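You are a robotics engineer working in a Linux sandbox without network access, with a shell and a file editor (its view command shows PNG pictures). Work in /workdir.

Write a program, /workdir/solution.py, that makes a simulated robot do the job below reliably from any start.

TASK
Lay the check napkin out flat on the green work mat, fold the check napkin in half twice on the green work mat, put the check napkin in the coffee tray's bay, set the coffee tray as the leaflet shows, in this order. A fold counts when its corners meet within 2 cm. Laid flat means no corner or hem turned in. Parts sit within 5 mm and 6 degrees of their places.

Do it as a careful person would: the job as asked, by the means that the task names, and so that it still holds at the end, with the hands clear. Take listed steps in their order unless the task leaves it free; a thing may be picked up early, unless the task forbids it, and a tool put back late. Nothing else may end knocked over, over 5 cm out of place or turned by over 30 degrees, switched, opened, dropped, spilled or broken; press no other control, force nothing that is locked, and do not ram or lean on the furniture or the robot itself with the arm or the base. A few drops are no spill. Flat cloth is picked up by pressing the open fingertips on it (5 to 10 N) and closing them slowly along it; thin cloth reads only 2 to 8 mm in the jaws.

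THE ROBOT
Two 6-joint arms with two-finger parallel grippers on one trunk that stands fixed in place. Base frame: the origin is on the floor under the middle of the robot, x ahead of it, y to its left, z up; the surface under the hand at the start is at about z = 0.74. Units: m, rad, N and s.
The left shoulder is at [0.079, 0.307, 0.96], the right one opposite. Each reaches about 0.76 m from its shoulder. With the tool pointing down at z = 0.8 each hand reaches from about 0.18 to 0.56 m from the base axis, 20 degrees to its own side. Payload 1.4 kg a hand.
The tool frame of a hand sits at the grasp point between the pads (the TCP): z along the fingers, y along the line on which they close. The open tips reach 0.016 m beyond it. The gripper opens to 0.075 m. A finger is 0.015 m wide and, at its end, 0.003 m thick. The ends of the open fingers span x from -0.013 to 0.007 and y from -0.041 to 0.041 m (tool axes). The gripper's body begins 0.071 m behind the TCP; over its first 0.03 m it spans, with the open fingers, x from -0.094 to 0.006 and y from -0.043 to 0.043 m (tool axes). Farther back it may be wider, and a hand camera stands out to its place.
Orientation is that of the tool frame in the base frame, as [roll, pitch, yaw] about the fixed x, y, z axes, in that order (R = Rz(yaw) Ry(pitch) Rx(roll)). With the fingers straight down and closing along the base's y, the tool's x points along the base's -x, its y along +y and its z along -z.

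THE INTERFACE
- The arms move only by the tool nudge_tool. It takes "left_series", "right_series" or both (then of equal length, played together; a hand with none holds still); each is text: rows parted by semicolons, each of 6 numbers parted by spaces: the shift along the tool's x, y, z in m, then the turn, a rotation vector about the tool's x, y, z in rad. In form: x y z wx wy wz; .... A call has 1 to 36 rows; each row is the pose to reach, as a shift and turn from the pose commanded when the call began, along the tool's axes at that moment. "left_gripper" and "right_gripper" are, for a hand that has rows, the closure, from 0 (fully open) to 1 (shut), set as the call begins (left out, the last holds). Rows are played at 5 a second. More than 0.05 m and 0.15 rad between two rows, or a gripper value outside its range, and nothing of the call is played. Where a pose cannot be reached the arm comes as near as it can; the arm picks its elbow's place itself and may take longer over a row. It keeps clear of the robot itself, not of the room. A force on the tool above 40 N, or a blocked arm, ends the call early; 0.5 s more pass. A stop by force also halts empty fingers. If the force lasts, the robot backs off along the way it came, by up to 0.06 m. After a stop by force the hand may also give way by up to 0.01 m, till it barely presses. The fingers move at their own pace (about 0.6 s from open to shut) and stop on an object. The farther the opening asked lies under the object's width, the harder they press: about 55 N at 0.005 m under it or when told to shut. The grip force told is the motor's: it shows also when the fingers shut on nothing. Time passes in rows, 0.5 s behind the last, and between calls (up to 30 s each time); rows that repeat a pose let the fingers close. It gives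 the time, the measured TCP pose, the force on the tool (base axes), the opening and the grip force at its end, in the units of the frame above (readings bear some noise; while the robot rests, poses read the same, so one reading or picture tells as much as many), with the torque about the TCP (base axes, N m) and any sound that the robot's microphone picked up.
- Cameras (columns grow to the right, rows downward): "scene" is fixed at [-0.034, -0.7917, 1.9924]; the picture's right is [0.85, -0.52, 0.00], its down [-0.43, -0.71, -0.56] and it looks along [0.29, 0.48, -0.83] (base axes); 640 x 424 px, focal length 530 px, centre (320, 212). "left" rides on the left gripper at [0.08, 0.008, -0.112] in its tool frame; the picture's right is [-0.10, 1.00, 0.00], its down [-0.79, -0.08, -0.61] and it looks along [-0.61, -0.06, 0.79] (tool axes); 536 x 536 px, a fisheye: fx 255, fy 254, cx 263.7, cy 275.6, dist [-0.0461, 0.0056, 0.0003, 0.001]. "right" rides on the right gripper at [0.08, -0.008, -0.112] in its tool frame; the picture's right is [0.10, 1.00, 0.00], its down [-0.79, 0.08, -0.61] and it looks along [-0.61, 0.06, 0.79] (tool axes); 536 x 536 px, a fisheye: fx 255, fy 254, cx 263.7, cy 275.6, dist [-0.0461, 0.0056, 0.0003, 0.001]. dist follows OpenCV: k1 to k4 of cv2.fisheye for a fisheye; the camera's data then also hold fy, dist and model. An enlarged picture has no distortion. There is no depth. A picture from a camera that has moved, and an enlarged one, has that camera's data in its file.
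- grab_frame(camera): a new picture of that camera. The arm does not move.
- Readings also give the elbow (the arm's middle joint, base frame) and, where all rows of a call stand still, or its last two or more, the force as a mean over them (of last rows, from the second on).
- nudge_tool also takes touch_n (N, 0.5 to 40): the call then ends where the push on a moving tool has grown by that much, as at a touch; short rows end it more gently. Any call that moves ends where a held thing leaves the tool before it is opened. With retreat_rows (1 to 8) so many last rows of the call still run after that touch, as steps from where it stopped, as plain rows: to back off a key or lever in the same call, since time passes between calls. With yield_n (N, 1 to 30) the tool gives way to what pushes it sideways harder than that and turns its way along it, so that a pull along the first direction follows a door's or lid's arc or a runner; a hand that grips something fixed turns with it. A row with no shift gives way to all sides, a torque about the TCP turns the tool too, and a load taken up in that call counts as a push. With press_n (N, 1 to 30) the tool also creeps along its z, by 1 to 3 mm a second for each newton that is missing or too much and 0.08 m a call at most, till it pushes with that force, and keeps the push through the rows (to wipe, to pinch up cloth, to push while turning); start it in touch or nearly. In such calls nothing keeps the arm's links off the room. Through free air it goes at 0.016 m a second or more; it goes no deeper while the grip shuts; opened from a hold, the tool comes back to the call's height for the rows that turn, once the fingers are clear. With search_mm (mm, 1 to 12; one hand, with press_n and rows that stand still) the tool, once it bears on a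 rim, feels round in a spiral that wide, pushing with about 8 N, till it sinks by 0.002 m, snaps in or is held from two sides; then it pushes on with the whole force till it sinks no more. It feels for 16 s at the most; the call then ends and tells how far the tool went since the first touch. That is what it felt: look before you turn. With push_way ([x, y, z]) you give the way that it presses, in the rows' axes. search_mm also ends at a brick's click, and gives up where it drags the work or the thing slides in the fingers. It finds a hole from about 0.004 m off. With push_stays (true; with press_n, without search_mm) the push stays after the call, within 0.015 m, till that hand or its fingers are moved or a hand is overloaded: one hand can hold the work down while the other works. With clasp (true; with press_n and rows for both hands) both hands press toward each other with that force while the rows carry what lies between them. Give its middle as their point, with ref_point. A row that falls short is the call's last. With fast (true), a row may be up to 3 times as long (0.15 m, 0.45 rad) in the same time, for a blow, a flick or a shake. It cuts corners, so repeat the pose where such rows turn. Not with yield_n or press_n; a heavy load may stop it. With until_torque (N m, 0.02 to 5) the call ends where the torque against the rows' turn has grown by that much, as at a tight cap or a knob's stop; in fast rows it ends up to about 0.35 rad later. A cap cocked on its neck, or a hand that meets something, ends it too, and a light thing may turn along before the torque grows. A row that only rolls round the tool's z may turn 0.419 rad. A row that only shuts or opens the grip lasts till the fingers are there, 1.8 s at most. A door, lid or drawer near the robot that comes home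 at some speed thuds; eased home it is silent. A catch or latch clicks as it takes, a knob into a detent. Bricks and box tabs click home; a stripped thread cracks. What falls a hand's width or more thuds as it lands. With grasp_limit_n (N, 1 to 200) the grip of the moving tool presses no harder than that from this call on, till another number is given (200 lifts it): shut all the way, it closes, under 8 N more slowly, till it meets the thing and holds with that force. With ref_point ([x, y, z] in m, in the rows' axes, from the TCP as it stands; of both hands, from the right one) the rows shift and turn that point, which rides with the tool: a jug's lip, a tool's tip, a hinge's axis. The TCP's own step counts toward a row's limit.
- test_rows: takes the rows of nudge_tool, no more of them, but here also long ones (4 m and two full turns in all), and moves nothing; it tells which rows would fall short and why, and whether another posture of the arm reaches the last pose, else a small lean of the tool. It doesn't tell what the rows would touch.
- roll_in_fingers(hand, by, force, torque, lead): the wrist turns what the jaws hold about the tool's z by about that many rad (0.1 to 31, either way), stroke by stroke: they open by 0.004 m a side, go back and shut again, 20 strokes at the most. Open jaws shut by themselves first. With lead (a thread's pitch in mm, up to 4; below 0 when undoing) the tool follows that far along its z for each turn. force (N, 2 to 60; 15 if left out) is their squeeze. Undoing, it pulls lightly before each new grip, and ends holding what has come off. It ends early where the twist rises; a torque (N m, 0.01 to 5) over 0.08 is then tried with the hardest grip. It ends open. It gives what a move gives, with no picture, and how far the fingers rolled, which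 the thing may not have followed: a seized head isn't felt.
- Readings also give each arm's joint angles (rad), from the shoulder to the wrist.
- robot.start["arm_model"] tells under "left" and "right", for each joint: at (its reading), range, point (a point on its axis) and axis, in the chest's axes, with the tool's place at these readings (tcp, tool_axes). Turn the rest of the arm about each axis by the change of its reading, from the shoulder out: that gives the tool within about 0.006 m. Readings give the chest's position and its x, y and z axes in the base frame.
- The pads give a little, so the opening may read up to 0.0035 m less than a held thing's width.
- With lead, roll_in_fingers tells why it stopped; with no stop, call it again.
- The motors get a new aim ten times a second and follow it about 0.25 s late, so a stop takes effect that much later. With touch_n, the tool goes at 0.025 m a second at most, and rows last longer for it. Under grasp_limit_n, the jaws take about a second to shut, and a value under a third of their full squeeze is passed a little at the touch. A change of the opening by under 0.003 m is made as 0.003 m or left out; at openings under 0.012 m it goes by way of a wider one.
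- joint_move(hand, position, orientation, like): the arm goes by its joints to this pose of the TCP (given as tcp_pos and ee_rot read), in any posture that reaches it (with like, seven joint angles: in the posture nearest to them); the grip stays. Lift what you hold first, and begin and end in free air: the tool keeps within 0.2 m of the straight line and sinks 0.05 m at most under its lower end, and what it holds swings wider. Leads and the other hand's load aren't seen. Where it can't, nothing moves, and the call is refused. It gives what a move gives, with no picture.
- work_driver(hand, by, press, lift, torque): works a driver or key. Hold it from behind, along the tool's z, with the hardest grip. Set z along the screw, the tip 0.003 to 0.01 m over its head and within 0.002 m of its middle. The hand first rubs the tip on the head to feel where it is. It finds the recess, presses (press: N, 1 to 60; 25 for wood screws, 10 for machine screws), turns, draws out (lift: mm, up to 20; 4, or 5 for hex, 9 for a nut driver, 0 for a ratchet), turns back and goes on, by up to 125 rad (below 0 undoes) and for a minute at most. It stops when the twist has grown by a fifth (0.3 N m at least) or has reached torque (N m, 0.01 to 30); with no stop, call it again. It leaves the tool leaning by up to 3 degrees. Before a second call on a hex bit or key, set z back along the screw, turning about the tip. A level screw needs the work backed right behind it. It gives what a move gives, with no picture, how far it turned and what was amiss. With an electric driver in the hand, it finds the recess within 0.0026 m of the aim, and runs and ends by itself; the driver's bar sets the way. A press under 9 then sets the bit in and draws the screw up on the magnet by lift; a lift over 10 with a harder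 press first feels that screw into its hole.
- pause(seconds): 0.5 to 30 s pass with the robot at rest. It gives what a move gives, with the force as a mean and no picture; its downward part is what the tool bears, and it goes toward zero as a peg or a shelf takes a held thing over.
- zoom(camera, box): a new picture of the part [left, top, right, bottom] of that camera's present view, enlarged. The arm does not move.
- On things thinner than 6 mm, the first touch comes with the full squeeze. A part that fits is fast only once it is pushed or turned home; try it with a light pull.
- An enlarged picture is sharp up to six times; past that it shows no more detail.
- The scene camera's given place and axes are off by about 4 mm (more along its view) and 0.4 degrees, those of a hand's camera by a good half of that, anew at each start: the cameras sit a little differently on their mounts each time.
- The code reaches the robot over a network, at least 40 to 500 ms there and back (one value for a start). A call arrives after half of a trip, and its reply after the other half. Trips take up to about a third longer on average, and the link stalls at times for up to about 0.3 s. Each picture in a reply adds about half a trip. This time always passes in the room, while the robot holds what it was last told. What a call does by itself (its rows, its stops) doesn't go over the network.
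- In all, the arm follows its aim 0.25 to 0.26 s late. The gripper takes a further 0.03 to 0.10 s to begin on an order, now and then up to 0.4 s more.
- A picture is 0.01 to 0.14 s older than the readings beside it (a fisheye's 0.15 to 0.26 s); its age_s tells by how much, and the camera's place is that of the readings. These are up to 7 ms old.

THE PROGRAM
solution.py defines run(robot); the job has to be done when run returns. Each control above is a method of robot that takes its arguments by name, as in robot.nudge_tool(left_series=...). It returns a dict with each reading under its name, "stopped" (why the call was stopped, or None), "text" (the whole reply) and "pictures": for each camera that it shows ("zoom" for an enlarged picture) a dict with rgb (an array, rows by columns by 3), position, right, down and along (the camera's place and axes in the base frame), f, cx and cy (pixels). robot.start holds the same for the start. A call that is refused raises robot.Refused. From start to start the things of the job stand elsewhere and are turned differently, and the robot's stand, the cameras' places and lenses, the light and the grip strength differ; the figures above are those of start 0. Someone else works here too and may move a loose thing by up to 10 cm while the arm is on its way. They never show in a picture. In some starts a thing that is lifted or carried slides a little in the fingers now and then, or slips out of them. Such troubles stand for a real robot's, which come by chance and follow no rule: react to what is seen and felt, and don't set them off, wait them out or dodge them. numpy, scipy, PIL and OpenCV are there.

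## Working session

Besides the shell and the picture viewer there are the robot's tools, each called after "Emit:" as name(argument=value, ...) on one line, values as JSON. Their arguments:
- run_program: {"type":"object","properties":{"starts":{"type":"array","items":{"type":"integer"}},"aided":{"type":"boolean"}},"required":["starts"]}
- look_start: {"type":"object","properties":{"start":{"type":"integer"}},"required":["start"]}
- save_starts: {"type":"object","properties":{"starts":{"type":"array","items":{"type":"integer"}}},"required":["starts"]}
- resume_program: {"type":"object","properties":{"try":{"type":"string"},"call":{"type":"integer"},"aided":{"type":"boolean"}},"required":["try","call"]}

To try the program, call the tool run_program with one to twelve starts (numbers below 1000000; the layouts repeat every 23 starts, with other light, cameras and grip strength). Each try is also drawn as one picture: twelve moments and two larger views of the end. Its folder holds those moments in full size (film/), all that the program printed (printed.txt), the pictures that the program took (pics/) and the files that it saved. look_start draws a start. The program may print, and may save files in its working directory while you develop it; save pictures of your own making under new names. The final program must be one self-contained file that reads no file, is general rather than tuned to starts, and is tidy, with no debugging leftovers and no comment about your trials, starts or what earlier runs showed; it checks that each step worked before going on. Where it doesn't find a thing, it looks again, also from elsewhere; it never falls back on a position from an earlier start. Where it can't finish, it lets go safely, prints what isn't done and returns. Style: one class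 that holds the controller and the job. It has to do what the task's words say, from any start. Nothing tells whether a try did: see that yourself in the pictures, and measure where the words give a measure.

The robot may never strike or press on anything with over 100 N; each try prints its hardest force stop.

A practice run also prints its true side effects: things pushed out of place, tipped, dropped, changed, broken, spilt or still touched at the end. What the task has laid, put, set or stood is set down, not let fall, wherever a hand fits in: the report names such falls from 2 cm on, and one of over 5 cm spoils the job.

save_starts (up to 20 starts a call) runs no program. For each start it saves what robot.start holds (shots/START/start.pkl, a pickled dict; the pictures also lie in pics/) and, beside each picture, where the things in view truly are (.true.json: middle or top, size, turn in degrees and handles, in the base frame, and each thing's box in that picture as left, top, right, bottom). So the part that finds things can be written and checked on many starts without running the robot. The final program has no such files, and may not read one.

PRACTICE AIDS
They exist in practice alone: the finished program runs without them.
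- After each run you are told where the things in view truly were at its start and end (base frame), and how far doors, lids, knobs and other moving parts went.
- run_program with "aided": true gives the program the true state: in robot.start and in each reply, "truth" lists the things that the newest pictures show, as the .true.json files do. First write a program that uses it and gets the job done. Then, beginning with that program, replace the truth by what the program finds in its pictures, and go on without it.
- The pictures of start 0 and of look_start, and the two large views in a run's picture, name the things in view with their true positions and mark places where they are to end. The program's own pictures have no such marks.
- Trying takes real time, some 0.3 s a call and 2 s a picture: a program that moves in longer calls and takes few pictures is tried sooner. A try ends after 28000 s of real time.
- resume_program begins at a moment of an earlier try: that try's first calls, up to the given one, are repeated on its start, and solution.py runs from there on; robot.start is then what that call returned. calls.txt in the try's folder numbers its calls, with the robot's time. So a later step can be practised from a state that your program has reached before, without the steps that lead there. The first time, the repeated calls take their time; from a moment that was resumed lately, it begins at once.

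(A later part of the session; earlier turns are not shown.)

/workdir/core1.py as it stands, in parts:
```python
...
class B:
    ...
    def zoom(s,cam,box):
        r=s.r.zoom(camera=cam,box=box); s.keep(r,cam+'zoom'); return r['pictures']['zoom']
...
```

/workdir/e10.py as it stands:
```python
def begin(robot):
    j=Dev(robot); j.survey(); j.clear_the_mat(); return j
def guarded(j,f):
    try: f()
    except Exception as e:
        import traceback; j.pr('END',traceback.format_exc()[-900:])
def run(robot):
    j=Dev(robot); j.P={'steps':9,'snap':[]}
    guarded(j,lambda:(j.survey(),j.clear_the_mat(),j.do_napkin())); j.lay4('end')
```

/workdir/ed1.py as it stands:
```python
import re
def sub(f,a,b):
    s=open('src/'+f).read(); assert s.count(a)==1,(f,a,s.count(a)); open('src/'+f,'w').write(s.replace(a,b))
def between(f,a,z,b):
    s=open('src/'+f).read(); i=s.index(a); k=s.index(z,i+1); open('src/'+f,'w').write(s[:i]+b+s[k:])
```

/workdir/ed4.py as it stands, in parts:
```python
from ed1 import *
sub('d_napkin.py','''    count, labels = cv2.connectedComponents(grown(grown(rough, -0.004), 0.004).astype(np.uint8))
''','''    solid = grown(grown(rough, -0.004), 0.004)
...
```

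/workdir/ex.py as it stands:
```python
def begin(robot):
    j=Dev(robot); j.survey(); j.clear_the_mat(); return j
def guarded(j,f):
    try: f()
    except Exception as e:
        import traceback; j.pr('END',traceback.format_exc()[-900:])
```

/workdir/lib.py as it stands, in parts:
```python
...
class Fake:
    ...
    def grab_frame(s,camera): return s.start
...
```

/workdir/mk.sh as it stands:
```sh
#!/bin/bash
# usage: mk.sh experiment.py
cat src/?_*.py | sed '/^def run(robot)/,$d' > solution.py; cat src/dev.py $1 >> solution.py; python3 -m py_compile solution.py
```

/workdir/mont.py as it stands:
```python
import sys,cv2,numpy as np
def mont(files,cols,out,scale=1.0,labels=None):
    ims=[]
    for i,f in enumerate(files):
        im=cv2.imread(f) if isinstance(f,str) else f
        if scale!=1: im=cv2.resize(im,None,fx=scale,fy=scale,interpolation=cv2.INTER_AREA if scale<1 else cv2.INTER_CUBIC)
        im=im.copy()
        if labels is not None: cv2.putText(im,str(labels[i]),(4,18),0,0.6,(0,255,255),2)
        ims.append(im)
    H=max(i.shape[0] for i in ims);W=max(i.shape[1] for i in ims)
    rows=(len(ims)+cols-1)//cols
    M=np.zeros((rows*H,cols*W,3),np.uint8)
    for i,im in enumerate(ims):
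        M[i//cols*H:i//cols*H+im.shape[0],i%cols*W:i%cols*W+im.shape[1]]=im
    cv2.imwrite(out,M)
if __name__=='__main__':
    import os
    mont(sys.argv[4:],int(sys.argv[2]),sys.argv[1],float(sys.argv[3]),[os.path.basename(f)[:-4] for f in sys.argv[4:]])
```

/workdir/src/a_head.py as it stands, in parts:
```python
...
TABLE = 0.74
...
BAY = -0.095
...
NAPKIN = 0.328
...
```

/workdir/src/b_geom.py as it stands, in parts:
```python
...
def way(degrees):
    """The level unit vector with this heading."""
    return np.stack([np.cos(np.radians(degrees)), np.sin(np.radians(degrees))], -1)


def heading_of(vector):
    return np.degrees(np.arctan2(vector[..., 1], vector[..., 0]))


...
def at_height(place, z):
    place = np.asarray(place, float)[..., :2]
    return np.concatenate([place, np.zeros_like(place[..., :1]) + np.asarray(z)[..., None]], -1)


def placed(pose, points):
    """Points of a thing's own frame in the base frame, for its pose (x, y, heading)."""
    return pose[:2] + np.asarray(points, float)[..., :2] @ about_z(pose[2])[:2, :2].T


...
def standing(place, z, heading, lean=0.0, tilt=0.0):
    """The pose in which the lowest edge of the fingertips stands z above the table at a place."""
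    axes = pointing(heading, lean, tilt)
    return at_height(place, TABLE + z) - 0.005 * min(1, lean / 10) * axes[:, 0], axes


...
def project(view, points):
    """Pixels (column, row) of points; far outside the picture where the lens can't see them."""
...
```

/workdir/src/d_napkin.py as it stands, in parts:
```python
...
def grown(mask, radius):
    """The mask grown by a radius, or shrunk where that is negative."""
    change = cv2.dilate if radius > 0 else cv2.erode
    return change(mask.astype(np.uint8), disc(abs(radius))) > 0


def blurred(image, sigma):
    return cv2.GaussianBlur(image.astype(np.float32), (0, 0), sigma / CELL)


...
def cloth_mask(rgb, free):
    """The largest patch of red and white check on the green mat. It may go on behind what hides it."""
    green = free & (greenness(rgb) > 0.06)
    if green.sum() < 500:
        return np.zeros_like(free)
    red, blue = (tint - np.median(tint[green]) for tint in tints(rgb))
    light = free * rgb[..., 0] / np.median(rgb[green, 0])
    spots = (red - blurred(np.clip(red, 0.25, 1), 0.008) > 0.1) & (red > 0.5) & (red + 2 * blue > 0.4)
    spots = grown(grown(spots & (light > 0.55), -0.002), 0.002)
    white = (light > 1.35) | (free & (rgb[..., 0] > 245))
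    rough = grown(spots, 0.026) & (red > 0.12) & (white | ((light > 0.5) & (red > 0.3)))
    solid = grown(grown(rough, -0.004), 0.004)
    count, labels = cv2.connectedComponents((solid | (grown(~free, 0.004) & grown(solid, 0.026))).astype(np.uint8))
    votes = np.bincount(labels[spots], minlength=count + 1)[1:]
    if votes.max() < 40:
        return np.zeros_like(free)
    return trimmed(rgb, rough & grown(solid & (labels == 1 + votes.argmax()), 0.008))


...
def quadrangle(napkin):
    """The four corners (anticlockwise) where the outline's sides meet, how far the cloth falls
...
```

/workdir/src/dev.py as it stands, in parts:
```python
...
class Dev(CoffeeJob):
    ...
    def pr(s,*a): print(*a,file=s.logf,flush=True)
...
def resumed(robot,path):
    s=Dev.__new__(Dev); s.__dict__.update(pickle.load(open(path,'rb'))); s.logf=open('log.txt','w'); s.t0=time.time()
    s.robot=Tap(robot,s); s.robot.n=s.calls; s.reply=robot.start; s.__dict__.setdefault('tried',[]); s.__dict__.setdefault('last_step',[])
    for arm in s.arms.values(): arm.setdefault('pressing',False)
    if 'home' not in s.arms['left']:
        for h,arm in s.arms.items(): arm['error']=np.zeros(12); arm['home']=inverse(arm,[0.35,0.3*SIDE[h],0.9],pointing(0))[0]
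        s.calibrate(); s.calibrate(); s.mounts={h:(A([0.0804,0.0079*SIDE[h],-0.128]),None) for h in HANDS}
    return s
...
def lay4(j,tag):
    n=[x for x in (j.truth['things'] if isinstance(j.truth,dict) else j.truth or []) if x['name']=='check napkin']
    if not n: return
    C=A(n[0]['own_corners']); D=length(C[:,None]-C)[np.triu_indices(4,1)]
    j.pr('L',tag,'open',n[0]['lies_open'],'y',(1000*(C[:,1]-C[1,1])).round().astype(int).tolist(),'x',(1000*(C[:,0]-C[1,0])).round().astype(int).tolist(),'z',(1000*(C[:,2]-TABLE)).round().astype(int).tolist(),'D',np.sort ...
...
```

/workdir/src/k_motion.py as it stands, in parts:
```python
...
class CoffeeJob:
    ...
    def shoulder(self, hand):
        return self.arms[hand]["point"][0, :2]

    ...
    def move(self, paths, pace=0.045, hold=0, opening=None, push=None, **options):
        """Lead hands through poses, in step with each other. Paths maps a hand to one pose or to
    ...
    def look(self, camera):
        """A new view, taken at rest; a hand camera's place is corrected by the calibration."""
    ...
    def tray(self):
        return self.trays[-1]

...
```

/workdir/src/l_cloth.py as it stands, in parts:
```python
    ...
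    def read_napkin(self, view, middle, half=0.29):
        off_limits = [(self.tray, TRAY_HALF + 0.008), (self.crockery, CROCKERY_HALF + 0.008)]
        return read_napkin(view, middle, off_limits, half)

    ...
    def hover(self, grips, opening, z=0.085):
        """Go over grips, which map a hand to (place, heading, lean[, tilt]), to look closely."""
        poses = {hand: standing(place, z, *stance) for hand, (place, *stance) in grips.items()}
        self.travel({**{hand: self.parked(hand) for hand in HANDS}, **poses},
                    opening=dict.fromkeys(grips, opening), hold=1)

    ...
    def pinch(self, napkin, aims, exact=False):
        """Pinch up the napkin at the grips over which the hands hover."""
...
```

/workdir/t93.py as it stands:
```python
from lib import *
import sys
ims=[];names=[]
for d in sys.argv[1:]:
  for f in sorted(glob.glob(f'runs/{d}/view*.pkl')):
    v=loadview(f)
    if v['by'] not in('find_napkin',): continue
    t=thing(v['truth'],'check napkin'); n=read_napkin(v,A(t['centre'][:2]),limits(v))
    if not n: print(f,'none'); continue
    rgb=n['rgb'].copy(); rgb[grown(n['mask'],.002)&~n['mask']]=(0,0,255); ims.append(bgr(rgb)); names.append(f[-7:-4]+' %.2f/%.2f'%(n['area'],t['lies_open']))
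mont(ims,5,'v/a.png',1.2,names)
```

```bash
cd /workdir && cp -r src src_bak14 && cat > e.py <<'EOF'
from ed1 import *
sub('d_napkin.py','''    light = free * rgb[..., 0] / np.median(rgb[green, 0])
    spots = (red - blurred(np.clip(red, 0.25, 1), 0.008) > 0.1) & (red > 0.5) & (red + 2 * blue > 0.4)
    spots = grown(grown(spots & (light > 0.55), -0.002), 0.002)
    white = (light > 1.35) | (free & (rgb[..., 0] > 245))
''','''    light = free * rgb[..., 0] / np.median(rgb[green, 0])
    vivid = np.interp(np.percentile(rgb[green, 0], 90), [150, 200, 225], [1, 0.35, 0.2])    # glare washes out the red
    spots = (red - blurred(np.clip(red, 0.25 * vivid, 1), 0.008) > 0.1 * vivid) & (red > 0.2 + 0.3 * vivid)
    spots = grown(grown(spots & (red + 2 * blue > 0.4) & (light > 0.55), -0.002), 0.002)
    white = (light > 1 + 0.35 * vivid) | (free & (rgb[..., 0] > 245))
''')
EOF
python3 e.py; python3 t93.py 113_start76 100_start42; grep -B1 "^FOLD2" runs/112_start63/log.txt runs/1[01]*/log.txt | grep -o "start...*W .*" | sed 's/.log.txt//' | tr '\n' ' '
```

```text
start63-W [0.0087] start63-W [0.0023] start56-W [0.0022] start57-W [0.0024] start58-W [0.003] start60-W [0.0027] start61-W [0.0025] start62-W [0.0105] start63-W [0.0087] start63-W [0.0023] start64-W [0.0023] start65-W [0.0024] start66-W [0.0023] start67-W [0.003] start68-W [0.0024] start69-W [0.0084] start70-W [0.0023] start71-W [0.0095] start73-W [0.0023] start74-W [0.0025] start75-W [0.003] start77-W [0.0022] start78-W [0.0023] start79-W [0.0024] start80-W [0.0025] start81-W [0.0023] 
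```

View /workdir/v/a.png

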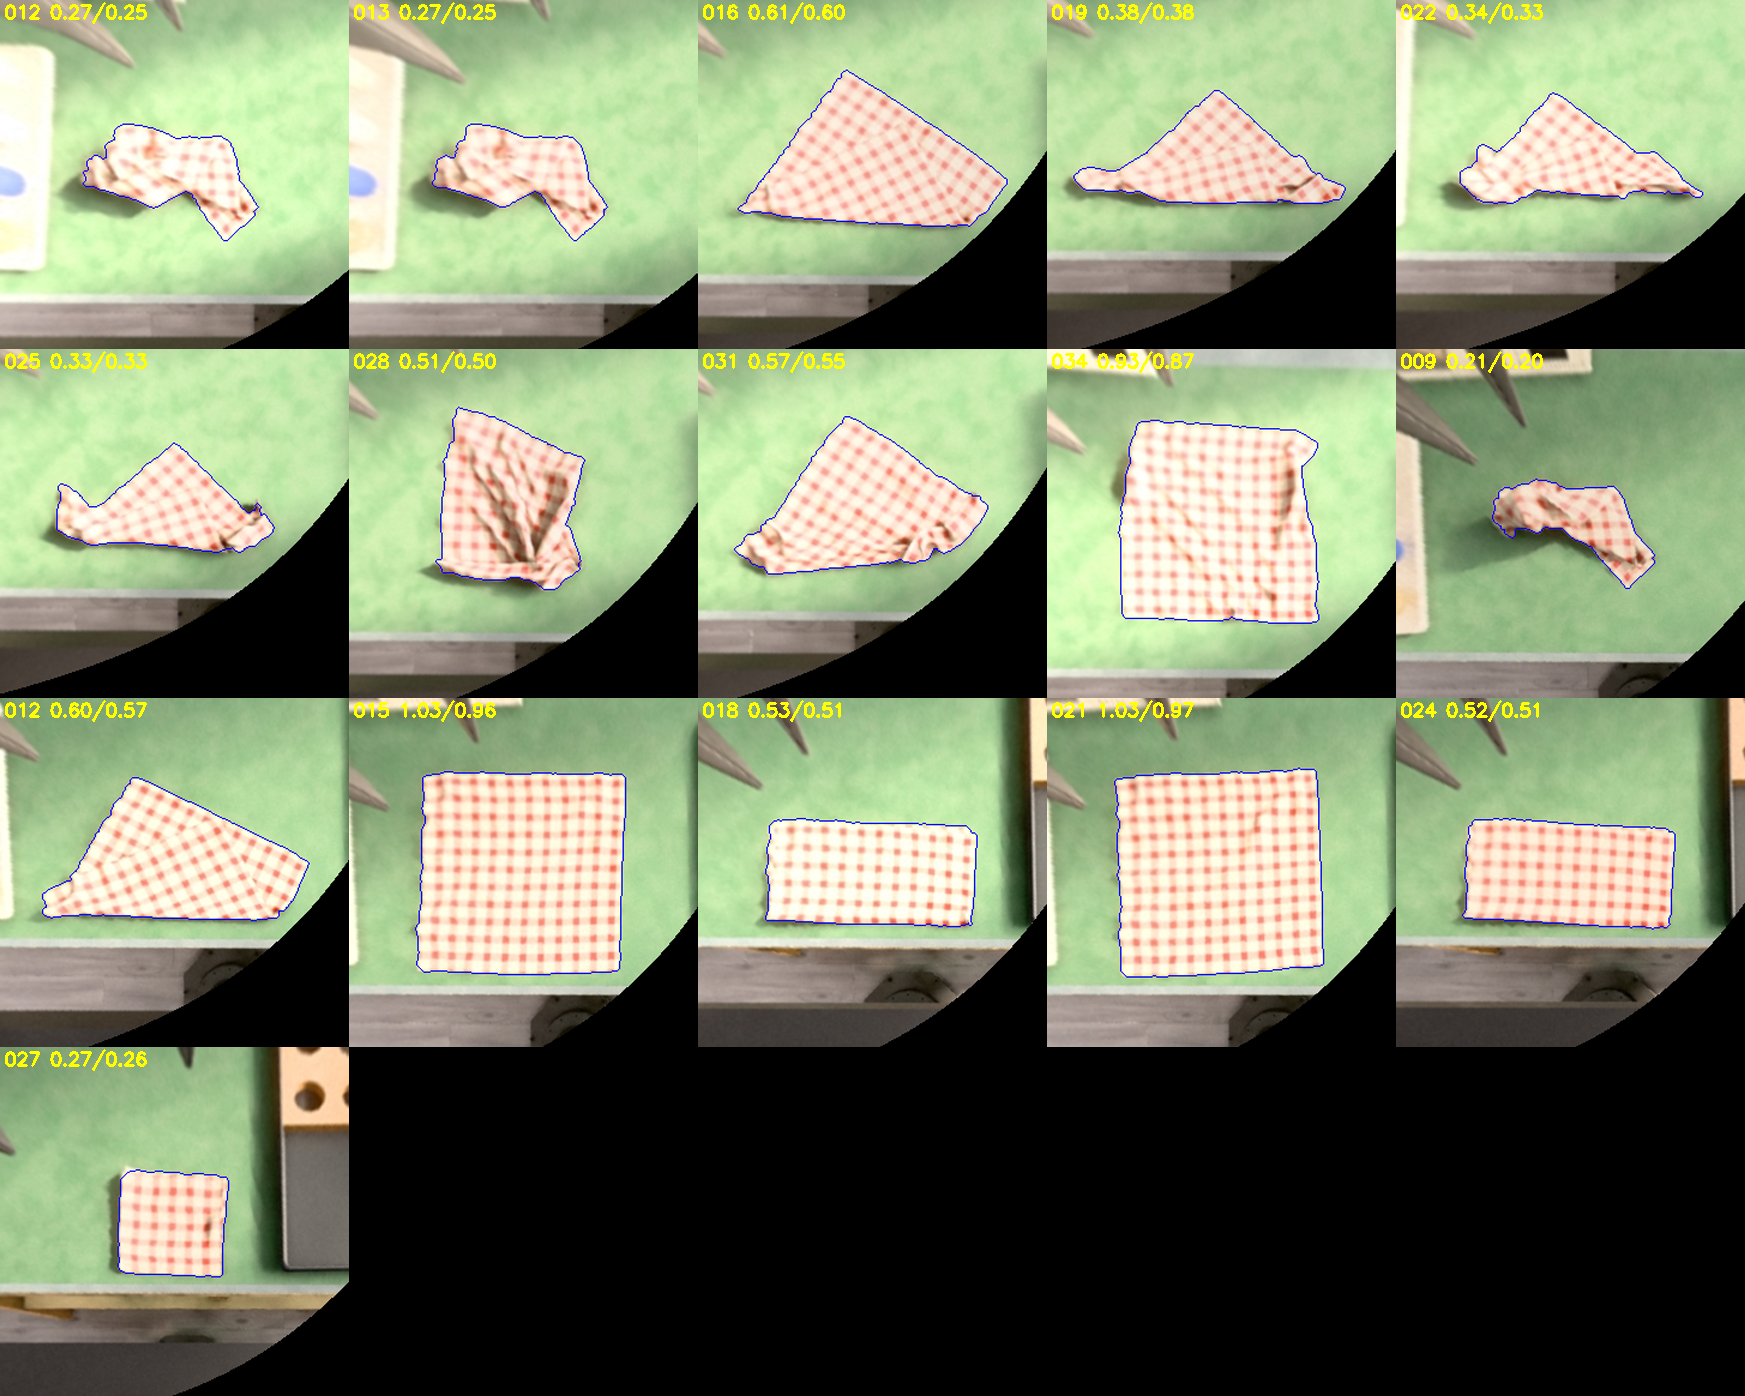

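```bash
cd /workdir && for d in 112_start62 112_start63 112_start69 113_start71 113_start77 113_start70; do grep -m1 -B22 "^FOLD2" runs/$d/log.txt | grep "jaws<\|^W\|MISS" | sed 's/.* err/err/' | cut -c1-70 | tr '\n' '|' | sed 's/err//g'; echo; done; grep -n "SAVED" runs/113_start78/log.txt runs/113_start72/log.txt runs/112_start62/log.txt runs/113_start71/log.txt| cut -d/ -f2-; cat e_carry3.py; sed -n '/def move/,/def settle/p' src/k_motion.py
```

```text
MISS right [0.  1.1] [0.26, 0.07, 0.03] 0.0544| [ 0.  5. -1.] F [-0.2, 1.8, 6.2] w 0.0401 1.5| [-0.  4. -0.] F [1.0, 1.8, 6.5] w 0.0254 0.1| [-0.  5. -0.] F [-0.7, 1.1, 7.6] w 0.0132 4.8| [1. 9. 0.] F [1.8, 3.0, 7.2] w 0.0118 27.0| [ 0.  8. -0.] F [-2.3, 0.0, 4.6] w 0.0118 27.2| [ 1.  7. -0.] F [-1.5, 0.7, 3.4] w 0.0105 54.9|W [0.0105]|
MISS right [-0.  -2.1] [0.22, 0.03, -0.04] 0.0536| [0. 8. 2.] F [0.5, 1.1, 7.6] w 0.0403 0.3| [1. 4. 1.] F [-1.0, 0.9, 4.0] w 0.0244 0.0| [1. 2. 2.] F [1.0, 1.9, 7.1] w 0.0125 2.0| [1. 6. 2.] F [1.0, 2.5, 6.3] w 0.0087 26.8| [1. 6. 2.] F [0.5, 3.3, 7.0] w 0.0087 27.5| [1. 6. 2.] F [1.6, 3.1, 6.0] w 0.0087 26.9|W [0.0087]|
MISS right [-0.   1.1] [0.28, 0.05, 0.01] 0.0536| [2. 6. 2.] F [2.5, 3.9, 6.2] w 0.0391 0.3| [2. 5. 2.] F [1.8, 3.3, 7.0] w 0.0255 0.0| [2. 4. 2.] F [-0.2, 0.5, 6.0] w 0.0125 3.4| [3. 9. 2.] F [0.8, 2.2, 7.5] w 0.0087 27.0| [3. 9. 2.] F [0.5, 3.6, 7.2] w 0.0087 27.3| [3. 9. 2.] F [1.0, 2.1, 6.9] w 0.0087 26.9|W [0.0084]|
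MISS right [-0.  -1.5] [0.33, -0.04, -0.03] 0.0537| [0. 8. 6.] F [-0.4, 1.0, 7.8] w 0.0388 1.8| [2. 5. 6.] F [1.1, 1.7, 6.5] w 0.0262 0.0| [2. 3. 6.] F [-1.1, 0.2, 6.7] w 0.0133 1.1| [ 2. 10.  6.] F [1.5, 3.0, 8.3] w 0.0109 26.8| [2. 9. 6.] F [0.7, 2.5, 8.4] w 0.0105 26.5| [2. 9. 6.] F [0.1, 2.8, 6.7] w 0.0095 42.7|W [0.0095]|
MISS right [-0.  -1.9] [0.26, -0.01, 0.02] 0.0534| [2. 6. 0.] F [-0.7, 0.8, 5.3] w 0.0401 1.5| [1. 3. 0.] F [-1.6, 1.0, 5.6] w 0.0245 0.1| [3. 3. 0.] F [-0.6, -0.2, 6.8] w 0.0128 3.8| [3. 9. 1.] F [0.8, 2.9, 7.3] w 0.0025 31.1| [3. 9. 1.] F [0.5, 3.1, 6.0] w 0.0025 30.6| [3. 9. 1.] F [-0.2, 1.6, 6.5] w 0.0022 60.2|W [0.0022]|
MISS right [-0.  -1.5] [0.2, 0.04, -0.01] 0.0538| [-0.  4.  1.] F [-1.6, 0.5, 5.3] w 0.0398 0.6| [0. 3. 1.] F [-1.3, -0.3, 4.5] w 0.0273 0.1| [1. 3. 1.] F [0.1, 1.2, 6.1] w 0.0133 1.0| [2. 5. 1.] F [0.0, 1.0, 6.1] w 0.0023 30.0| [2. 5. 1.] F [0.3, 1.5, 6.4] w 0.0023 30.4| [2. 5. 1.] F [-0.4, 1.5, 5.7] w 0.0023 58.7|W [0.0023]|
113_start78/log.txt:45:SAVED v11 call 37 clock 52.6
113_start78/log.txt:99:SAVED v14 call 70 clock 96.1
113_start78/log.txt:156:SAVED v17 call 103 clock 145.8
113_start78/log.txt:198:SAVED v22 call 133 clock 184.0
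113_start78/log.txt:264:SAVED v29 call 179 clock 253.0
113_start78/log.txt:290:SAVED bay31 call 196 clock 284.5
113_start78/log.txt:310:SAVED v32 call 209 clock 309.3
113_start78/log.txt:353:SAVED v35 call 239 clock 349.6
113_start78/log.txt:397:SAVED v38 call 262 clock 389.0
113_start78/log.txt:451:SAVED v41 call 295 clock 433.2
113_start72/log.txt:45:SAVED v11 call 43 clock 61.3
113_start72/log.txt:91:SAVED v14 call 72 clock 103.7
113_start72/log.txt:138:SAVED v17 call 102 clock 148.9
113_start72/log.txt:185:SAVED v20 call 128 clock 189.6
113_start72/log.txt:227:SAVED v23 call 149 clock 226.7
113_start72/log.txt:275:SAVED v26 call 174 clock 266.7
113_start72/log.txt:321:SAVED v29 call 203 clock 311.1
113_start72/log.txt:368:SAVED v32 call 233 clock 355.3
113_start72/log.txt:415:SAVED v35 call 263 clock 401.6
112_start62/log.txt:60:SAVED v16 call 52 clock 72.8
112_start62/log.txt:93:SAVED v23 call 85 clock 118.5
112_start62/log.txt:126:SAVED v30 call 112 clock 158.9
112_start62/log.txt:176:SAVED v33 call 144 clock 202.7
112_start62/log.txt:231:SAVED v36 call 176 clock 252.7
112_start62/log.txt:249:SAVED v38 call 186 clock 271.6
112_start62/log.txt:291:SAVED v41 call 213 clock 309.8
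112_start62/log.txt:348:SAVED v44 call 247 clock 360.5
112_start62/log.txt:370:SAVED v46 call 260 clock 377.4
112_start62/log.txt:412:SAVED v51 call 294 clock 419.3
112_start62/log.txt:474:SAVED v57 call 337 clock 485.1
112_start62/log.txt:500:SAVED bay59 call 354 clock 518.7
112_start62/log.txt:520:SAVED v60 call 367 clock 543.4
112_start62/log.txt:564:SAVED v63 call 389 clock 580.2
112_start62/log.txt:610:SAVED v66 call 412 clock 616.7
112_start62/log.txt:656:SAVED v69 call 436 clock 653.6
112_start62/log.txt:702:SAVED v72 call 465 clock 691.5
113_start71/log.txt:48:SAVED v12 call 46 clock 71.6
113_start71/log.txt:108:SAVED v15 call 77 clock 123.9
113_start71/log.txt:165:SAVED v18 call 115 clock 191.4
113_start71/log.txt:180:SAVED v19 call 122 clock 210.1
113_start71/log.txt:222:SAVED v22 call 149 clock 257.9
113_start71/log.txt:280:SAVED v25 call 183 clock 322.3
113_start71/log.txt:324:SAVED v30 call 215 clock 372.6
113_start71/log.txt:390:SAVED v37 call 261 clock 457.7
113_start71/log.txt:446:SAVED v40 call 295 clock 514.6
def rel2(j,tag):
    n=[x for x in (j.truth['things'] if isinstance(j.truth,dict) else j.truth or []) if x['name']=='check napkin']
    if not n: return
    C=A(n[0]['own_corners'])[j.order]; c=A(n[0]['centre']); h=heading_of((C.mean(0)-c)[:2]); R=1000*unplaced(np.r_[C.mean(0)[:2],h+45],C)
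    j.pr('C %-8s'%tag,'side',R[:,1].round().astype(int).tolist(),'fwd',R[:,0].round().astype(int).tolist(),'z',(1000*(C[:,2]-TABLE)).round().astype(int).tolist(),'D %d'%(1000*length(C[:,None]-C).max()),'top %d'%(1000*(n[0]['top_z']-TABLE)),'w',j.width('right'),'dir %d'%h,'open',n[0]['lies_open'])
def shot(j):
    hand='right'; j.travel({hand: j.viewpoint(hand, placed(j.tray,[BAY,0]), 0.96)},hold=1); v=j.look(hand); rel2(j,'bay')
    im=from_above(v,grid(placed(j.tray,[BAY,0]),0.15,0.001),TABLE+0.01)[::-1,::-1,::-1].astype(np.uint8).copy(); cv2.imwrite('snap999_bay.png',im[15:-15,15:-15])
def side(j,tag):
    v=j.look('scene'); p=project(v,j.pose('right')[0][None]-A([0,0,.05]))[0].astype(int)
    im=j.robot.zoom(camera='scene',box=[int(p[0]-60),int(p[1]-55),int(p[0]+60),int(p[1]+55)])['pictures']['zoom']['rgb']; j.ns=getattr(j,'ns',0)+1
    cv2.imwrite('snap%03d_z_%s.png'%(j.ns,tag),cv2.resize(im[...,::-1],(270,230),interpolation=cv2.INTER_AREA))
def carryM(j,napkin):
    P=j.P; hand='right'; j.pr('L',P); d=P.get('d',0.026)
    corners=quadrangle(napkin)[0]; k=(corners@way(135)).argmax(); M=corners[k]; heading=heading_of(corners[k-2]-M)
    grips={hand:(M+d*way(heading),heading,0)}
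    j.hover(grips,P.get('w',JAW)); rel2(j,'before'); j.pinch(napkin,grips); rel2(j,'gripped'); grip=j.goal[hand][0][:2]
    H=j.tray[2]+45; bay=placed(j.tray,[BAY,0]); L=NAPKIN/2**.5-d; end=bay-(L-NAPKIN/8**.5)*way(H)
    j.move({hand:[standing(grip+0.02*way(heading),0.09,heading),standing(grip+0.1*way(heading),0.19,heading),standing(grip+0.16*way(heading),L+0.04,heading)]},pace=0.025); rel2(j,'hung'); side(j,'hung')
    j.move({hand:standing(end+(L+0.02)*way(H),L+0.04,H)},pace=0.03,hold=2); rel2(j,'over'); j.snap('over')
    j.move({hand:[standing(end+(L-0.01)*way(H),L,H),standing(end+0.1*way(H),0.11,H)]},pace=0.025); rel2(j,'half'); side(j,'half')
    j.move({hand:[standing(end+0.03*way(H),0.05,H),standing(end,0.02,H)]},pace=0.02); rel2(j,'down'); j.snap('down')
    j.jaws({hand:JAW}); rel2(j,'open'); j.move({hand:standing(end,0.07,H)}); shot(j)
def dragM(j,napkin):
    P=j.P; hand='right'; j.pr('L',P); d=P.get('d',0.026); z=P.get('z',0.034)
    corners=quadrangle(napkin)[0]; k=(corners@way(135)).argmax(); M=corners[k]; heading=heading_of(corners[k-2]-M)
    grips={hand:(M+d*way(heading),heading,0)}
    j.hover(grips,P.get('w',JAW)); rel2(j,'before'); j.pinch(napkin,grips); rel2(j,'gripped'); grip=j.goal[hand][0][:2]; j.snap('grip')
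    H=j.tray[2]; bay=placed(j.tray,[BAY,0]); end=bay-(NAPKIN/8**.5-d)*way(H+45); R=0.135; pivot=grip+R*way(heading)
    j.move({hand:[standing(pivot-(R+0.02*s)*way(heading+s*(80-heading)),0.012+s*(z-0.012),heading+s*(80-heading)) for s in np.linspace(1/6,1,6)]},pace=0.018); rel2(j,'turned'); j.snap('turned')
    T=lambda x,y:placed(j.tray,[BAY+x,y])
    j.move({hand:standing(T(.06,.04),z,H+85)},pace=0.02); rel2(j,'on rim')
    j.move({hand:[standing(T(.03,-.045),z,H+72),standing(end+0.02*way(H+15),z,H+50),standing(end,0.018,H+45)]},pace=0.02); rel2(j,'down'); j.snap('down')
    j.jaws({hand:P.get('open',0.016)}); rel2(j,'open'); at=end+P.get('at',0.022)*way(H+45)
    j.move({hand:standing(at,0.02,H+45)},pace=0.012); j.snap('at')
    j.move({hand:standing(at,0.008,H+45)},pace=0.012,push={hand:-7*UP},slips=True)
    for w in (0.04,0.06,0.075): j.move({hand:standing(at,0.008,H+45)},opening={hand:w},push={hand:-7*UP},slips=True)
    j.snap('spread'); rel2(j,'spread')
    j.move({hand:standing(at,0.07,H+45)}); j.snap('away'); shot(j)
def wedge(j,napkin):
    P=j.P; hand='right'; j.pr('L',P); d=P.get('d',0.02); z=P.get('z',0.034)
    corner=min(j.work[1]-0.28,j.fold_at[1]-0.265); bay=A([min(j.mat_edge+0.19,0.42),corner-0.173])
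    j.slide_tray(np.r_[bay-BAY*way(-45),-44]); j.pr('L tray',j.tray,j.reply['clock'])
    H=j.tray[2]-45; bay=placed(j.tray,[BAY,0]); start=bay-0.33*way(H)
    corners=quadrangle(napkin)[0]; k=(corners@way(135)).argmax(); c=corners.mean(0); angle=(H-heading_of(corners[k]-corners[k-2]))%360
    h0=heading_of(c-j.shoulder(hand))-angle/2
    j.travel({hand:standing(c,0.04,h0)},opening={hand:JAW}); rel2(j,'before')
    j.move({hand:standing(c,0.003,h0)},pace=0.012,push={hand:-7*UP})
    j.move({hand:[standing(c+s*(start-c),0.003,h0+s*angle) for s in np.linspace(1/6,1,6)]},push={hand:-7*UP}); rel2(j,'turned')
    j.move({hand:j.raised(hand)}); j.napkin_at=start; napkin=j.find_napkin()
    corners=quadrangle(napkin)[0]; k=(corners@way(H)).argmax(); M=corners[k]; heading=heading_of(M-corners[k-2])
    grips={hand:(M-(d+0.006)*way(heading)*0-(d+0.006)*way(heading),heading,0)}
    j.hover(grips,P.get('w',0.05)); j.pinch(napkin,grips); rel2(j,'gripped'); grip=j.goal[hand][0][:2]
    end=bay+(NAPKIN/8**.5-d-0.006)*way(H)
    j.move({hand:[standing(grip+0.015*way(H),z,heading),standing(bay-0.15*way(H),z,H),standing(bay-0.05*way(H),z,H)]},pace=0.02); rel2(j,'on rim'); side(j,'rim')
    j.move({hand:[standing(end-0.02*way(H),z,H),standing(end,0.016,H)]},pace=0.02); rel2(j,'down'); j.snap('down')
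    j.jaws({hand:0.04}); rel2(j,'open'); j.move({hand:standing(end,0.06,H)}); j.snap('away'); side(j,'away')
    at=end-P.get('at',0.008)*way(H)
    j.move({hand:standing(at,0.06,H+90)},opening={hand:0.022}); j.move({hand:standing(at,0.008,H+90)},pace=0.012,push={hand:-7*UP},slips=True); j.snap('pressed')
    j.move({hand:standing(at,0.07,H+90)}); shot(j)
STATES=[('101_start48',24),('101_start44',25)]
def run(robot):
    j,n=from_state(robot); j.P=dict(snap=['right'])
    guarded(j,lambda:wedge(j,n))
    def move(self, paths, pace=0.045, hold=0, opening=None, push=None, **options):
        """Lead hands through poses, in step with each other. Paths maps a hand to one pose or to
        a list; opening maps a hand to its jaws' width; push to a force with which it presses
        on arriving, or all the way if it presses already."""
        paths = {h: path if isinstance(path, list) else [path] for h, path in paths.items()}
        rows = {hand: [self.goal[hand]] for hand in paths}
        for targets in zip(*paths.values()):
            legs = [(rows[hand][-1], target) for hand, target in zip(paths, targets)]
            turns = [rotation_vector(start[1].T @ end[1]) for start, end in legs]
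            count = int(np.ceil(max(1, *(length(end[0] - start[0]) / pace for start, end in legs),
                                    *(length(turn) / 0.13 for turn in turns))))
            for hand, (start, end), turn in zip(paths, legs, turns):
                rows[hand] += [(start[0] + share * (end[0] - start[0]), start[1] @ rotation(share * turn))
                               for share in np.arange(1, count + 1) / count]
        plans = {hand: leaning_inverse(self.arms[hand], *map(np.array, zip(*rows[hand][1:])))
                 for hand in paths}
        if not all(reached.all() for _, reached in plans.values()):
            raise Trouble("a pose is out of reach")
        series = {}
        for hand, (joints, _) in plans.items():
            arm, series[hand] = self.arms[hand], []
            for row in joints:
                arm["lag"] = np.clip(arm["lag"] + row - arm["joints"], -FRICTION_LAG, FRICTION_LAG)
                arm["joints"] = row
                series[hand].append(row + arm["lag"])
            if push and hand in push:
                bends = true_pose(arm, joints, arm["error"])[2][..., :3] @ push[hand] / STIFFNESS
                if arm["pressing"]:
                    series[hand] = list(series[hand] + bends)
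                else:
                    series[hand] += [series[hand][-1] + share * bends[-1] for share in (0.5, 1.0)]
            arm["pressing"] = bool(push) and hand in push
            self.goal[hand] = rows[hand][-1]
        count = max(map(len, series.values())) + hold
        self.play({hand: joints + joints[-1:] * (count - len(joints))
                   for hand, joints in series.items()}, opening, **options)

    def play(self, series, opening=None, slips=False, **options):
        """Send rows of joint angles as tool poses, within the limits of a row and of a call."""
        knots = {h: np.array([self.arms[h]["sent"], *rows]) for h, rows in series.items()}
        needs = []
        for hand, joints in knots.items():
            tcp, axes = forward(self.arms[hand], joints)[:2]
            needs += [length(np.diff(tcp, axis=0)) / 0.047,
                      length(rotation_vector(axes[:-1].transpose(0, 2, 1) @ axes[1:])) / 0.142]
        counts = np.maximum(np.ceil(np.max(needs, 0)), 1).astype(int)
        fine = {hand: np.vstack([np.linspace(a, b, n + 1)[1:] for a, b, n in zip(q, q[1:], counts)])
                for hand, q in knots.items()}
        for hand, width in (opening or {}).items():
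            options[f"{hand}_gripper"] = float(np.clip(1 - width / JAW, 0, 1))
        for first in range(0, counts.sum(), 36):
            for hand, joints in fine.items():
                arm, joints = self.arms[hand], joints[first:first + 36]
                tcp, axes = forward(arm, joints)[:2]
                start, frame = arm["aim"]
                rows = np.c_[(tcp - start) @ frame, rotation_vector(frame.T @ axes)]
                options[f"{hand}_series"] = ";".join(" ".join(f"{v:.6f}" for v in row) for row in rows)
                arm.update(sent=joints[-1], aim=(tcp[-1], axes[-1]))
            self.reply = self.robot.nudge_tool(**options)
            if self.reply["stopped"] or (counts.sum() > 1 and any("out of reach" in key for key in self.reply)):
                for hand in series:
                    self.take_reading_as_goal(hand)
                if slips and "left the tool" in (self.reply["stopped"] or ""):
                    self.pr("SLIP")
                    return self.play({hand: [joints[-1]] for hand, joints in fine.items()})
                raise Trouble(self.reply["stopped"] or "an arm fell short")

    def jaws(self, opening, rows=1, **options):
        self.play({hand: [self.arms[hand]["sent"]] * rows for hand in opening}, opening, **options)

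    def settle(self, hands, within=0.002, tries=3):
```

```bash
cd /workdir && grep -n "def from_state" -A14 ex*.py e_carry*.py | head -40; cat snaps.py
```

```text
e_carry2.py:36:def from_state(robot):
e_carry2.py-37-    import glob
e_carry2.py-38-    t=robot.start['clock']
e_carry2.py-39-    for d,v in STATES:
e_carry2.py-40-        l=[x for x in open(f'/workdir/runs/{d}/log.txt') if x.startswith(f'SAVED v{v} ')][0]
e_carry2.py-41-        if abs(float(l.split()[-1])-t+0.4)<0.6: break
e_carry2.py-42-    j=resumed(robot,f'/workdir/runs/{d}/state_v{v}.pkl'); j.truth=robot.start.get('truth'); j.pr('L from',d,v,t)
e_carry2.py-43-    return j,j.read_napkin(j.look('right'),j.napkin_at)
import cv2,glob,sys
from mont import mont
fs=[f for d in sys.argv[2:] for p in('snap','top') for f in sorted(glob.glob(glob.glob(f'runs/{d}*')[0]+f'/{p}*.png'))]
sz=cv2.imread(fs[0]).shape[1::-1] if "snap" in fs[0] else (270,230)
import os; K=float(os.environ.get("K",.8))
def ld(f):
    im=cv2.imread(f); return cv2.resize(im[70:-70,45:-45],sz,interpolation=cv2.INTER_AREA) if '/top' in f else im
mont([cv2.resize(ld(f),None,fx=K,fy=K,interpolation=cv2.INTER_AREA) for f in fs],int(sys.argv[1]),"v/a.png",1,[f[5:8]+f.split('/')[-1][4:-4] for f in fs])
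```

```bash
cd /workdir && cat > e_wing.py <<'EOF'
def from_state(robot):
    t=robot.start['clock']
    for d,v in STATES:
        l=[x for x in open(f'/workdir/runs/{d}/log.txt') if x.startswith(f'SAVED {v} ')][0]
        if abs(float(l.split()[-1])-t+0.4)<0.6: break
    j=resumed(robot,f'/workdir/runs/{d}/state_{v}.pkl'); j.truth=robot.start.get('truth'); j.pr('L from',d,v,t)
    return j
def side(j,tag,at):
    if not hasattr(j,'sv'): j.sv=j.look('scene')
    p=project(j.sv,at_height(at,TABLE)[None])[0].astype(int)
    im=j.robot.zoom(camera='scene',box=[int(p[0]-66),int(p[1]-56),int(p[0]+66),int(p[1]+56)])['pictures']['zoom']['rgb']; j.ns=getattr(j,'ns',0)+1
    cv2.imwrite('snap%03d_z_%s.png'%(j.ns,tag),cv2.resize(im[...,::-1],(405,345),interpolation=cv2.INTER_AREA)); j.lay4(tag)
def wrist(j,tag):
    im=j.robot.grab_frame(camera='right')['pictures']['right']['rgb']; j.ns=getattr(j,'ns',0)+1
    cv2.imwrite('snap%03d_r_%s.png'%(j.ns,tag),cv2.resize(im[20:390,50:484,::-1],(405,345),interpolation=cv2.INTER_AREA)); j.lay4(tag)
def carry(self,napkin,look=True):
        P=self.P
        hand, inset, hitch, z = "right", 0.02, P.get('hitch',0.135), P.get('z',0.034)
        corners = quadrangle(napkin)[0]
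        first = (corners @ way(self.closed_corner)).argmax()
        heading = heading_of(corners[first - 2] - corners[first])
        grips = {hand: (corners[first] + inset * way(heading), heading, 0)}
        self.hover(grips, 0.05)
        self.pinch(napkin, grips)
        pivot = self.goal[hand][0][:2] + hitch * way(heading)
        back, bay = self.tray[2] + 135, placed(self.tray, [BAY, 0])
        inside = placed(self.tray, [BAY - 0.008, -0.003])       # the napkin trails toward the cork
        end = inside - (NAPKIN / 8 ** 0.5 - inset) * way(back)
        def towing(place, z, heading):
            return standing(place, z, min(heading, heading_of(place - self.shoulder(hand)) + 109))
        swing = [(share, heading + share * (back - heading)) for share in np.linspace(1 / 6, 1, 6)]
        path = [towing(pivot - (hitch + 0.02 * share) * way(turned), 0.012 + share * (z - 0.012), turned)
                for share, turned in swing]
        path += [towing(place, z, back) for place in (bay + 0.12 * way(back), inside + 0.03 * way(back), end + 0.02 * way(back))]
        path += [towing(end, 0.016, back)]
        self.stowed=True; self.pr('L path',[p[0].round(3).tolist() for p in path],'tray',self.tray)
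        wrist(self,'grip')
        for i,part in enumerate((path[:2],path[2:4],path[4:6],path[6:7],path[7:8],path[8:])):
            self.move({hand: part}, pace=0.019); wrist(self,'s%d'%i)
STATES=[('113_start78','v29'),('112_start62','v57')]
def run(robot):
    j=from_state(robot); j.P={}
    guarded(j,lambda:carry(j,j.read_napkin(j.look('right'),j.napkin_at)))
EOF
cat ex.py e_wing.py > e10.py && ./mk.sh e10.py; sed -n 176,181p runs/113_start78/calls.txt | cut -c1-100
```

```text
176 249.2 s grab_frame
177 251.9 s nudge_tool
178 253.0 s pause
179 253.1 s grab_frame
180 256.9 s nudge_tool
181 258.0 s pause
```

Emit:
resume_program(try="113_start78", call=178, aided=true)

```text
start 78: the program ran to its end; ended at 278 s after 23 calls; force stops 0; side effects: ct napkin is still touched; picture: runs/114_start78/film.png
truly, at the start (base frame, m): check napkin middle [0.48, 0.036, 0.765], its own corners [[0.516, 0.164, 0.743], [0.489, 0.046, 0.74], [0.371, -0.043, 0.748], [0.525, 0.027, 0.747]], 21% lying open; coffee tray's bay top [0.446, -0.169, 0.746], turned -106.0 degrees; coffee tray middle [0.537, -0.196, 0.75], turned -106.0 degrees; blue coffee beaker middle [0.365, 0.445, 0.771], turned -99.0 degrees; blue coffee beaker middle [0.435, 0.348, 0.771], turned -99.0 degrees; cream pourer middle [0.519, 0.334, 0.778], turned -99.0 degrees; small tumbler middle [0.533, 0.418, 0.782], turned -99.0 degrees; small tumbler middle [0.603, 0.32, 0.782], turned -99.0 degrees; yellow sugar pot middle [0.449, 0.432, 0.77], turned -99.0 degrees; sugar pot lid middle [0.351, 0.362, 0.759], turned -99.0 degrees; crockery tray middle [0.484, 0.383, 0.746], turned -99.0 degrees
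truly, at the end (base frame, m): check napkin middle [0.415, -0.521, 0.75], its own corners [[0.439, -0.416, 0.753], [0.444, -0.412, 0.752], [0.443, -0.409, 0.747], [0.438, -0.414, 0.747]], 23% lying open; green work mat top [0.52, 0.05, 0.74], turned 0.0 degrees; coffee tray's bay top [0.41, -0.515, 0.746], turned -142.0 degrees; coffee tray middle [0.469, -0.591, 0.75], turned -142.0 degrees; blue coffee beaker middle [0.365, 0.445, 0.771], turned -99.0 degrees; blue coffee beaker middle [0.435, 0.348, 0.771], turned -99.0 degrees; cream pourer middle [0.519, 0.334, 0.778], turned -99.0 degrees; small tumbler middle [0.533, 0.418, 0.782], turned -99.0 degrees; small tumbler middle [0.603, 0.32, 0.782], turned -99.0 degrees; yellow sugar pot middle [0.449, 0.432, 0.77], turned -99.0 degrees; sugar pot lid middle [0.351, 0.362, 0.759], turned -99.0 degrees; crockery tray middle [0.484, 0.383, 0.746], turned -99.0 degrees
```

```bash
cd /workdir; d=$(ls -d runs/* | tail -1); echo $d; grep "^L\|^END" -A0 $d/log.txt | cut -c1-330; K=1 python3 snaps.py 4 ${d:5:3}
```

```text
runs/114_start78
L from 113_start78 v29 253.0
--
L path [[0.278, -0.137, 0.756], [0.263, -0.187, 0.759], [0.267, -0.24, 0.763], [0.291, -0.289, 0.767], [0.332, -0.327, 0.77], [0.385, -0.347, 0.774], [0.426, -0.402, 0.774], [0.408, -0.487, 0.774], [0.395, -0.592, 0.774], [0.392, -0.612, 0.756]] tray [  0.4697  -0.5958 -52.1558]
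L grip open 0.24 y [8, 0, 1, 11] x [1, 0, 3, -2] z [8, 5, 1, 1] D [5, 8, 9, 10, 11, 12] top 29 hz 9 t 266.2
--
L s0 open 0.23 y [7, 0, 3, 7] x [-4, 0, 2, -8] z [8, 5, 1, 1] D [5, 8, 9, 10, 11, 11] top 39 hz 18 t 268.1
--
L s1 open 0.23 y [2, 0, 3, -1] x [-8, 0, -1, -11] z [9, 5, 1, 1] D [5, 9, 9, 11, 11, 12] top 48 hz 27 t 270.0
--
L s2 open 0.23 y [-4, 0, 2, -8] x [-7, 0, -2, -7] z [9, 5, 1, 1] D [5, 9, 9, 11, 11, 11] top 54 hz 32 t 272.1
--
L s3 open 0.23 y [-6, 0, 1, -9] x [-6, 0, -3, -6] z [8, 5, 1, 1] D [5, 8, 9, 10, 10, 12] top 54 hz 33 t 273.6
--
L s4 open 0.22 y [-3, 0, 2, -7] x [-5, 0, -3, -8] z [4, 4, 1, 0] D [5, 6, 6, 6, 10, 11] top 53 hz 32 t 275.2
--
L s5 open 0.23 y [-4, 0, 3, -2] x [-5, 0, -1, -6] z [13, 12, 7, 7] D [6, 6, 6, 7, 8, 10] top 35 hz 17 t 277.5
```

View /workdir/v/a.png

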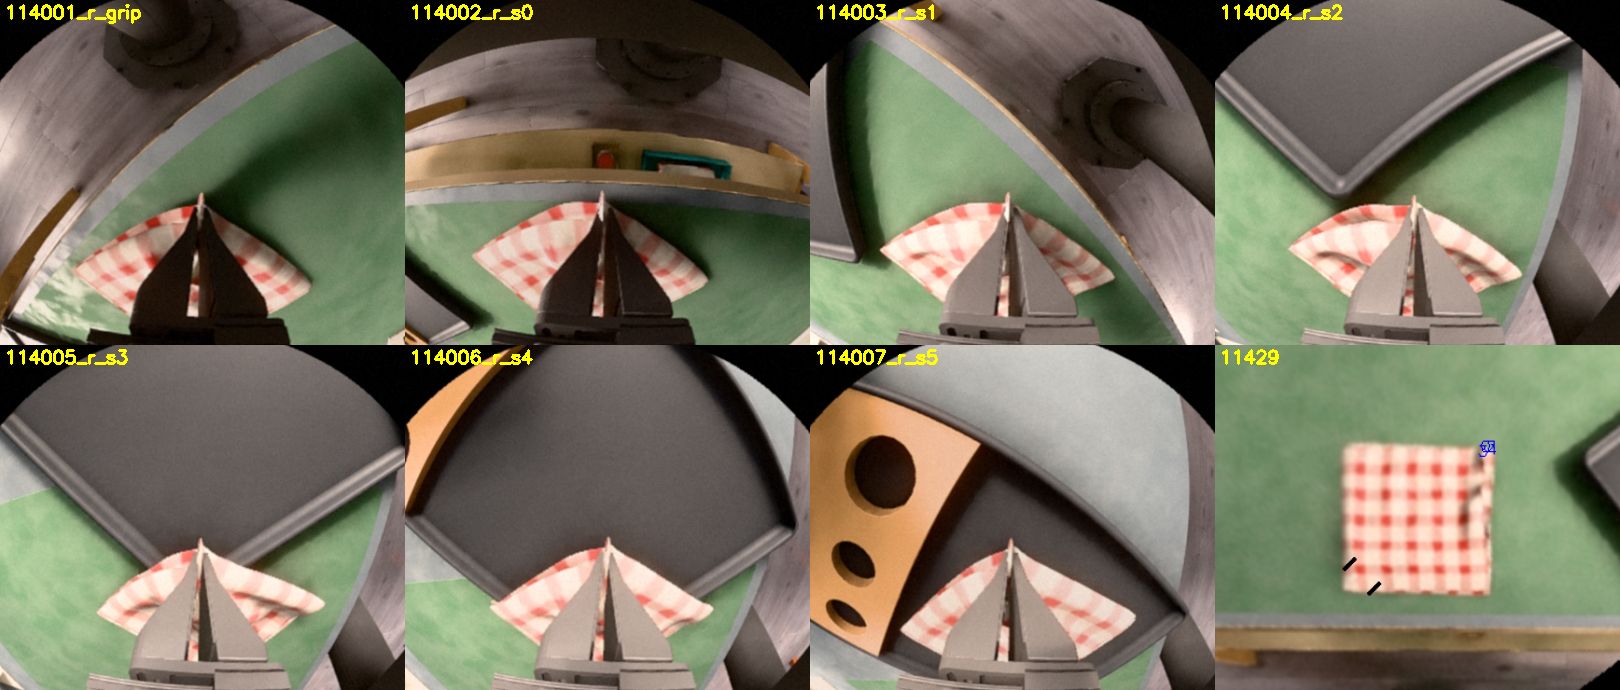

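```bash
cd /workdir && python3 - <<'EOF'
s=open('e_wing.py').read()
a=s.index("        swing = [(share"); b=s.index("STATES=")
s=s[:a]+'''        swing = [(share, heading + share * (back + P.get('over',0) - heading)) for share in np.linspace(1 / 6, 1, 6)]
        path = [towing(pivot - (hitch + np.interp(share,*P.get('tow',([0,1],[0,.02])))) * way(turned), np.interp(share,*P.get('zs',([0,1],[.012,z]))), turned+np.interp(share,*P.get('lag',([0,1],[0,0]))))
                for share, turned in swing]
        path += [towing(place, z, back) for place in (bay + 0.12 * way(back), inside + 0.03 * way(back), end + 0.02 * way(back))]
        path += [towing(end, 0.016, back)]
        self.stowed=True; self.pr('L',P)
        for i,(a,b) in enumerate(P.get('parts',((0,4),(4,6),(6,7),(7,10)))):
            self.move({hand: path[a:b]}, pace=P.get('pace',0.019)); wrist(self,'s%d'%b)
'''+s[b:]
s=s.replace("j.P={}","j.P=PARAMS")
open('e_wing.py','w').write(s)
EOF
cat > wing.sh <<'EOF'
#!/bin/bash
(cat ex.py e_wing.py; echo "PARAMS=dict($1)") > e10.py && ./mk.sh e10.py; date
EOF
chmod +x wing.sh; ./wing.sh "lag=([0,.3,.85,1],[0,-30,-30,-15]),zs=([0,.66,1],[.012,.014,.034])"
```

```text
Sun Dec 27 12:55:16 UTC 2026
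```

Emit:
resume_program(try="113_start78", call=178, aided=true)

```text
start 78: the program ran to its end; ended at 278 s after 18 calls; force stops 0; side effects: ct napkin is still touched; picture: runs/115_start78/film.png
truly, at the start (base frame, m): check napkin middle [0.48, 0.036, 0.765], its own corners [[0.516, 0.164, 0.743], [0.489, 0.046, 0.74], [0.371, -0.043, 0.748], [0.525, 0.027, 0.747]], 21% lying open; coffee tray's bay top [0.446, -0.169, 0.746], turned -106.0 degrees; coffee tray middle [0.537, -0.196, 0.75], turned -106.0 degrees; blue coffee beaker middle [0.365, 0.445, 0.771], turned -99.0 degrees; blue coffee beaker middle [0.435, 0.348, 0.771], turned -99.0 degrees; cream pourer middle [0.519, 0.334, 0.778], turned -99.0 degrees; small tumbler middle [0.533, 0.418, 0.782], turned -99.0 degrees; small tumbler middle [0.603, 0.32, 0.782], turned -99.0 degrees; yellow sugar pot middle [0.449, 0.432, 0.77], turned -99.0 degrees; sugar pot lid middle [0.351, 0.362, 0.759], turned -99.0 degrees; crockery tray middle [0.484, 0.383, 0.746], turned -99.0 degrees
truly, at the end (base frame, m): check napkin middle [0.4, -0.515, 0.754], its own corners [[0.446, -0.409, 0.763], [0.449, -0.411, 0.761], [0.446, -0.408, 0.756], [0.441, -0.418, 0.755]], 16% lying open; green work mat top [0.52, 0.05, 0.74], turned 0.0 degrees; coffee tray's bay top [0.41, -0.515, 0.746], turned -142.0 degrees; coffee tray middle [0.469, -0.591, 0.75], turned -142.0 degrees; blue coffee beaker middle [0.365, 0.445, 0.771], turned -99.0 degrees; blue coffee beaker middle [0.435, 0.348, 0.771], turned -99.0 degrees; cream pourer middle [0.519, 0.334, 0.778], turned -99.0 degrees; small tumbler middle [0.533, 0.418, 0.782], turned -99.0 degrees; small tumbler middle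 [0.603, 0.32, 0.782], turned -99.0 degrees; yellow sugar pot middle [0.449, 0.432, 0.77], turned -99.0 degrees; sugar pot lid middle [0.351, 0.362, 0.759], turned -99.0 degrees; crockery tray middle [0.484, 0.383, 0.746], turned -99.0 degrees
```

```bash
cd /workdir && ./wing.sh "lag=([0,.3,1],[0,20,15]),tow=([0,.17,.5,1],[0,.012,.03,.04]),zs=([0,1],[.016,.034])"
```

```text
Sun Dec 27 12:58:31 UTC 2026
```

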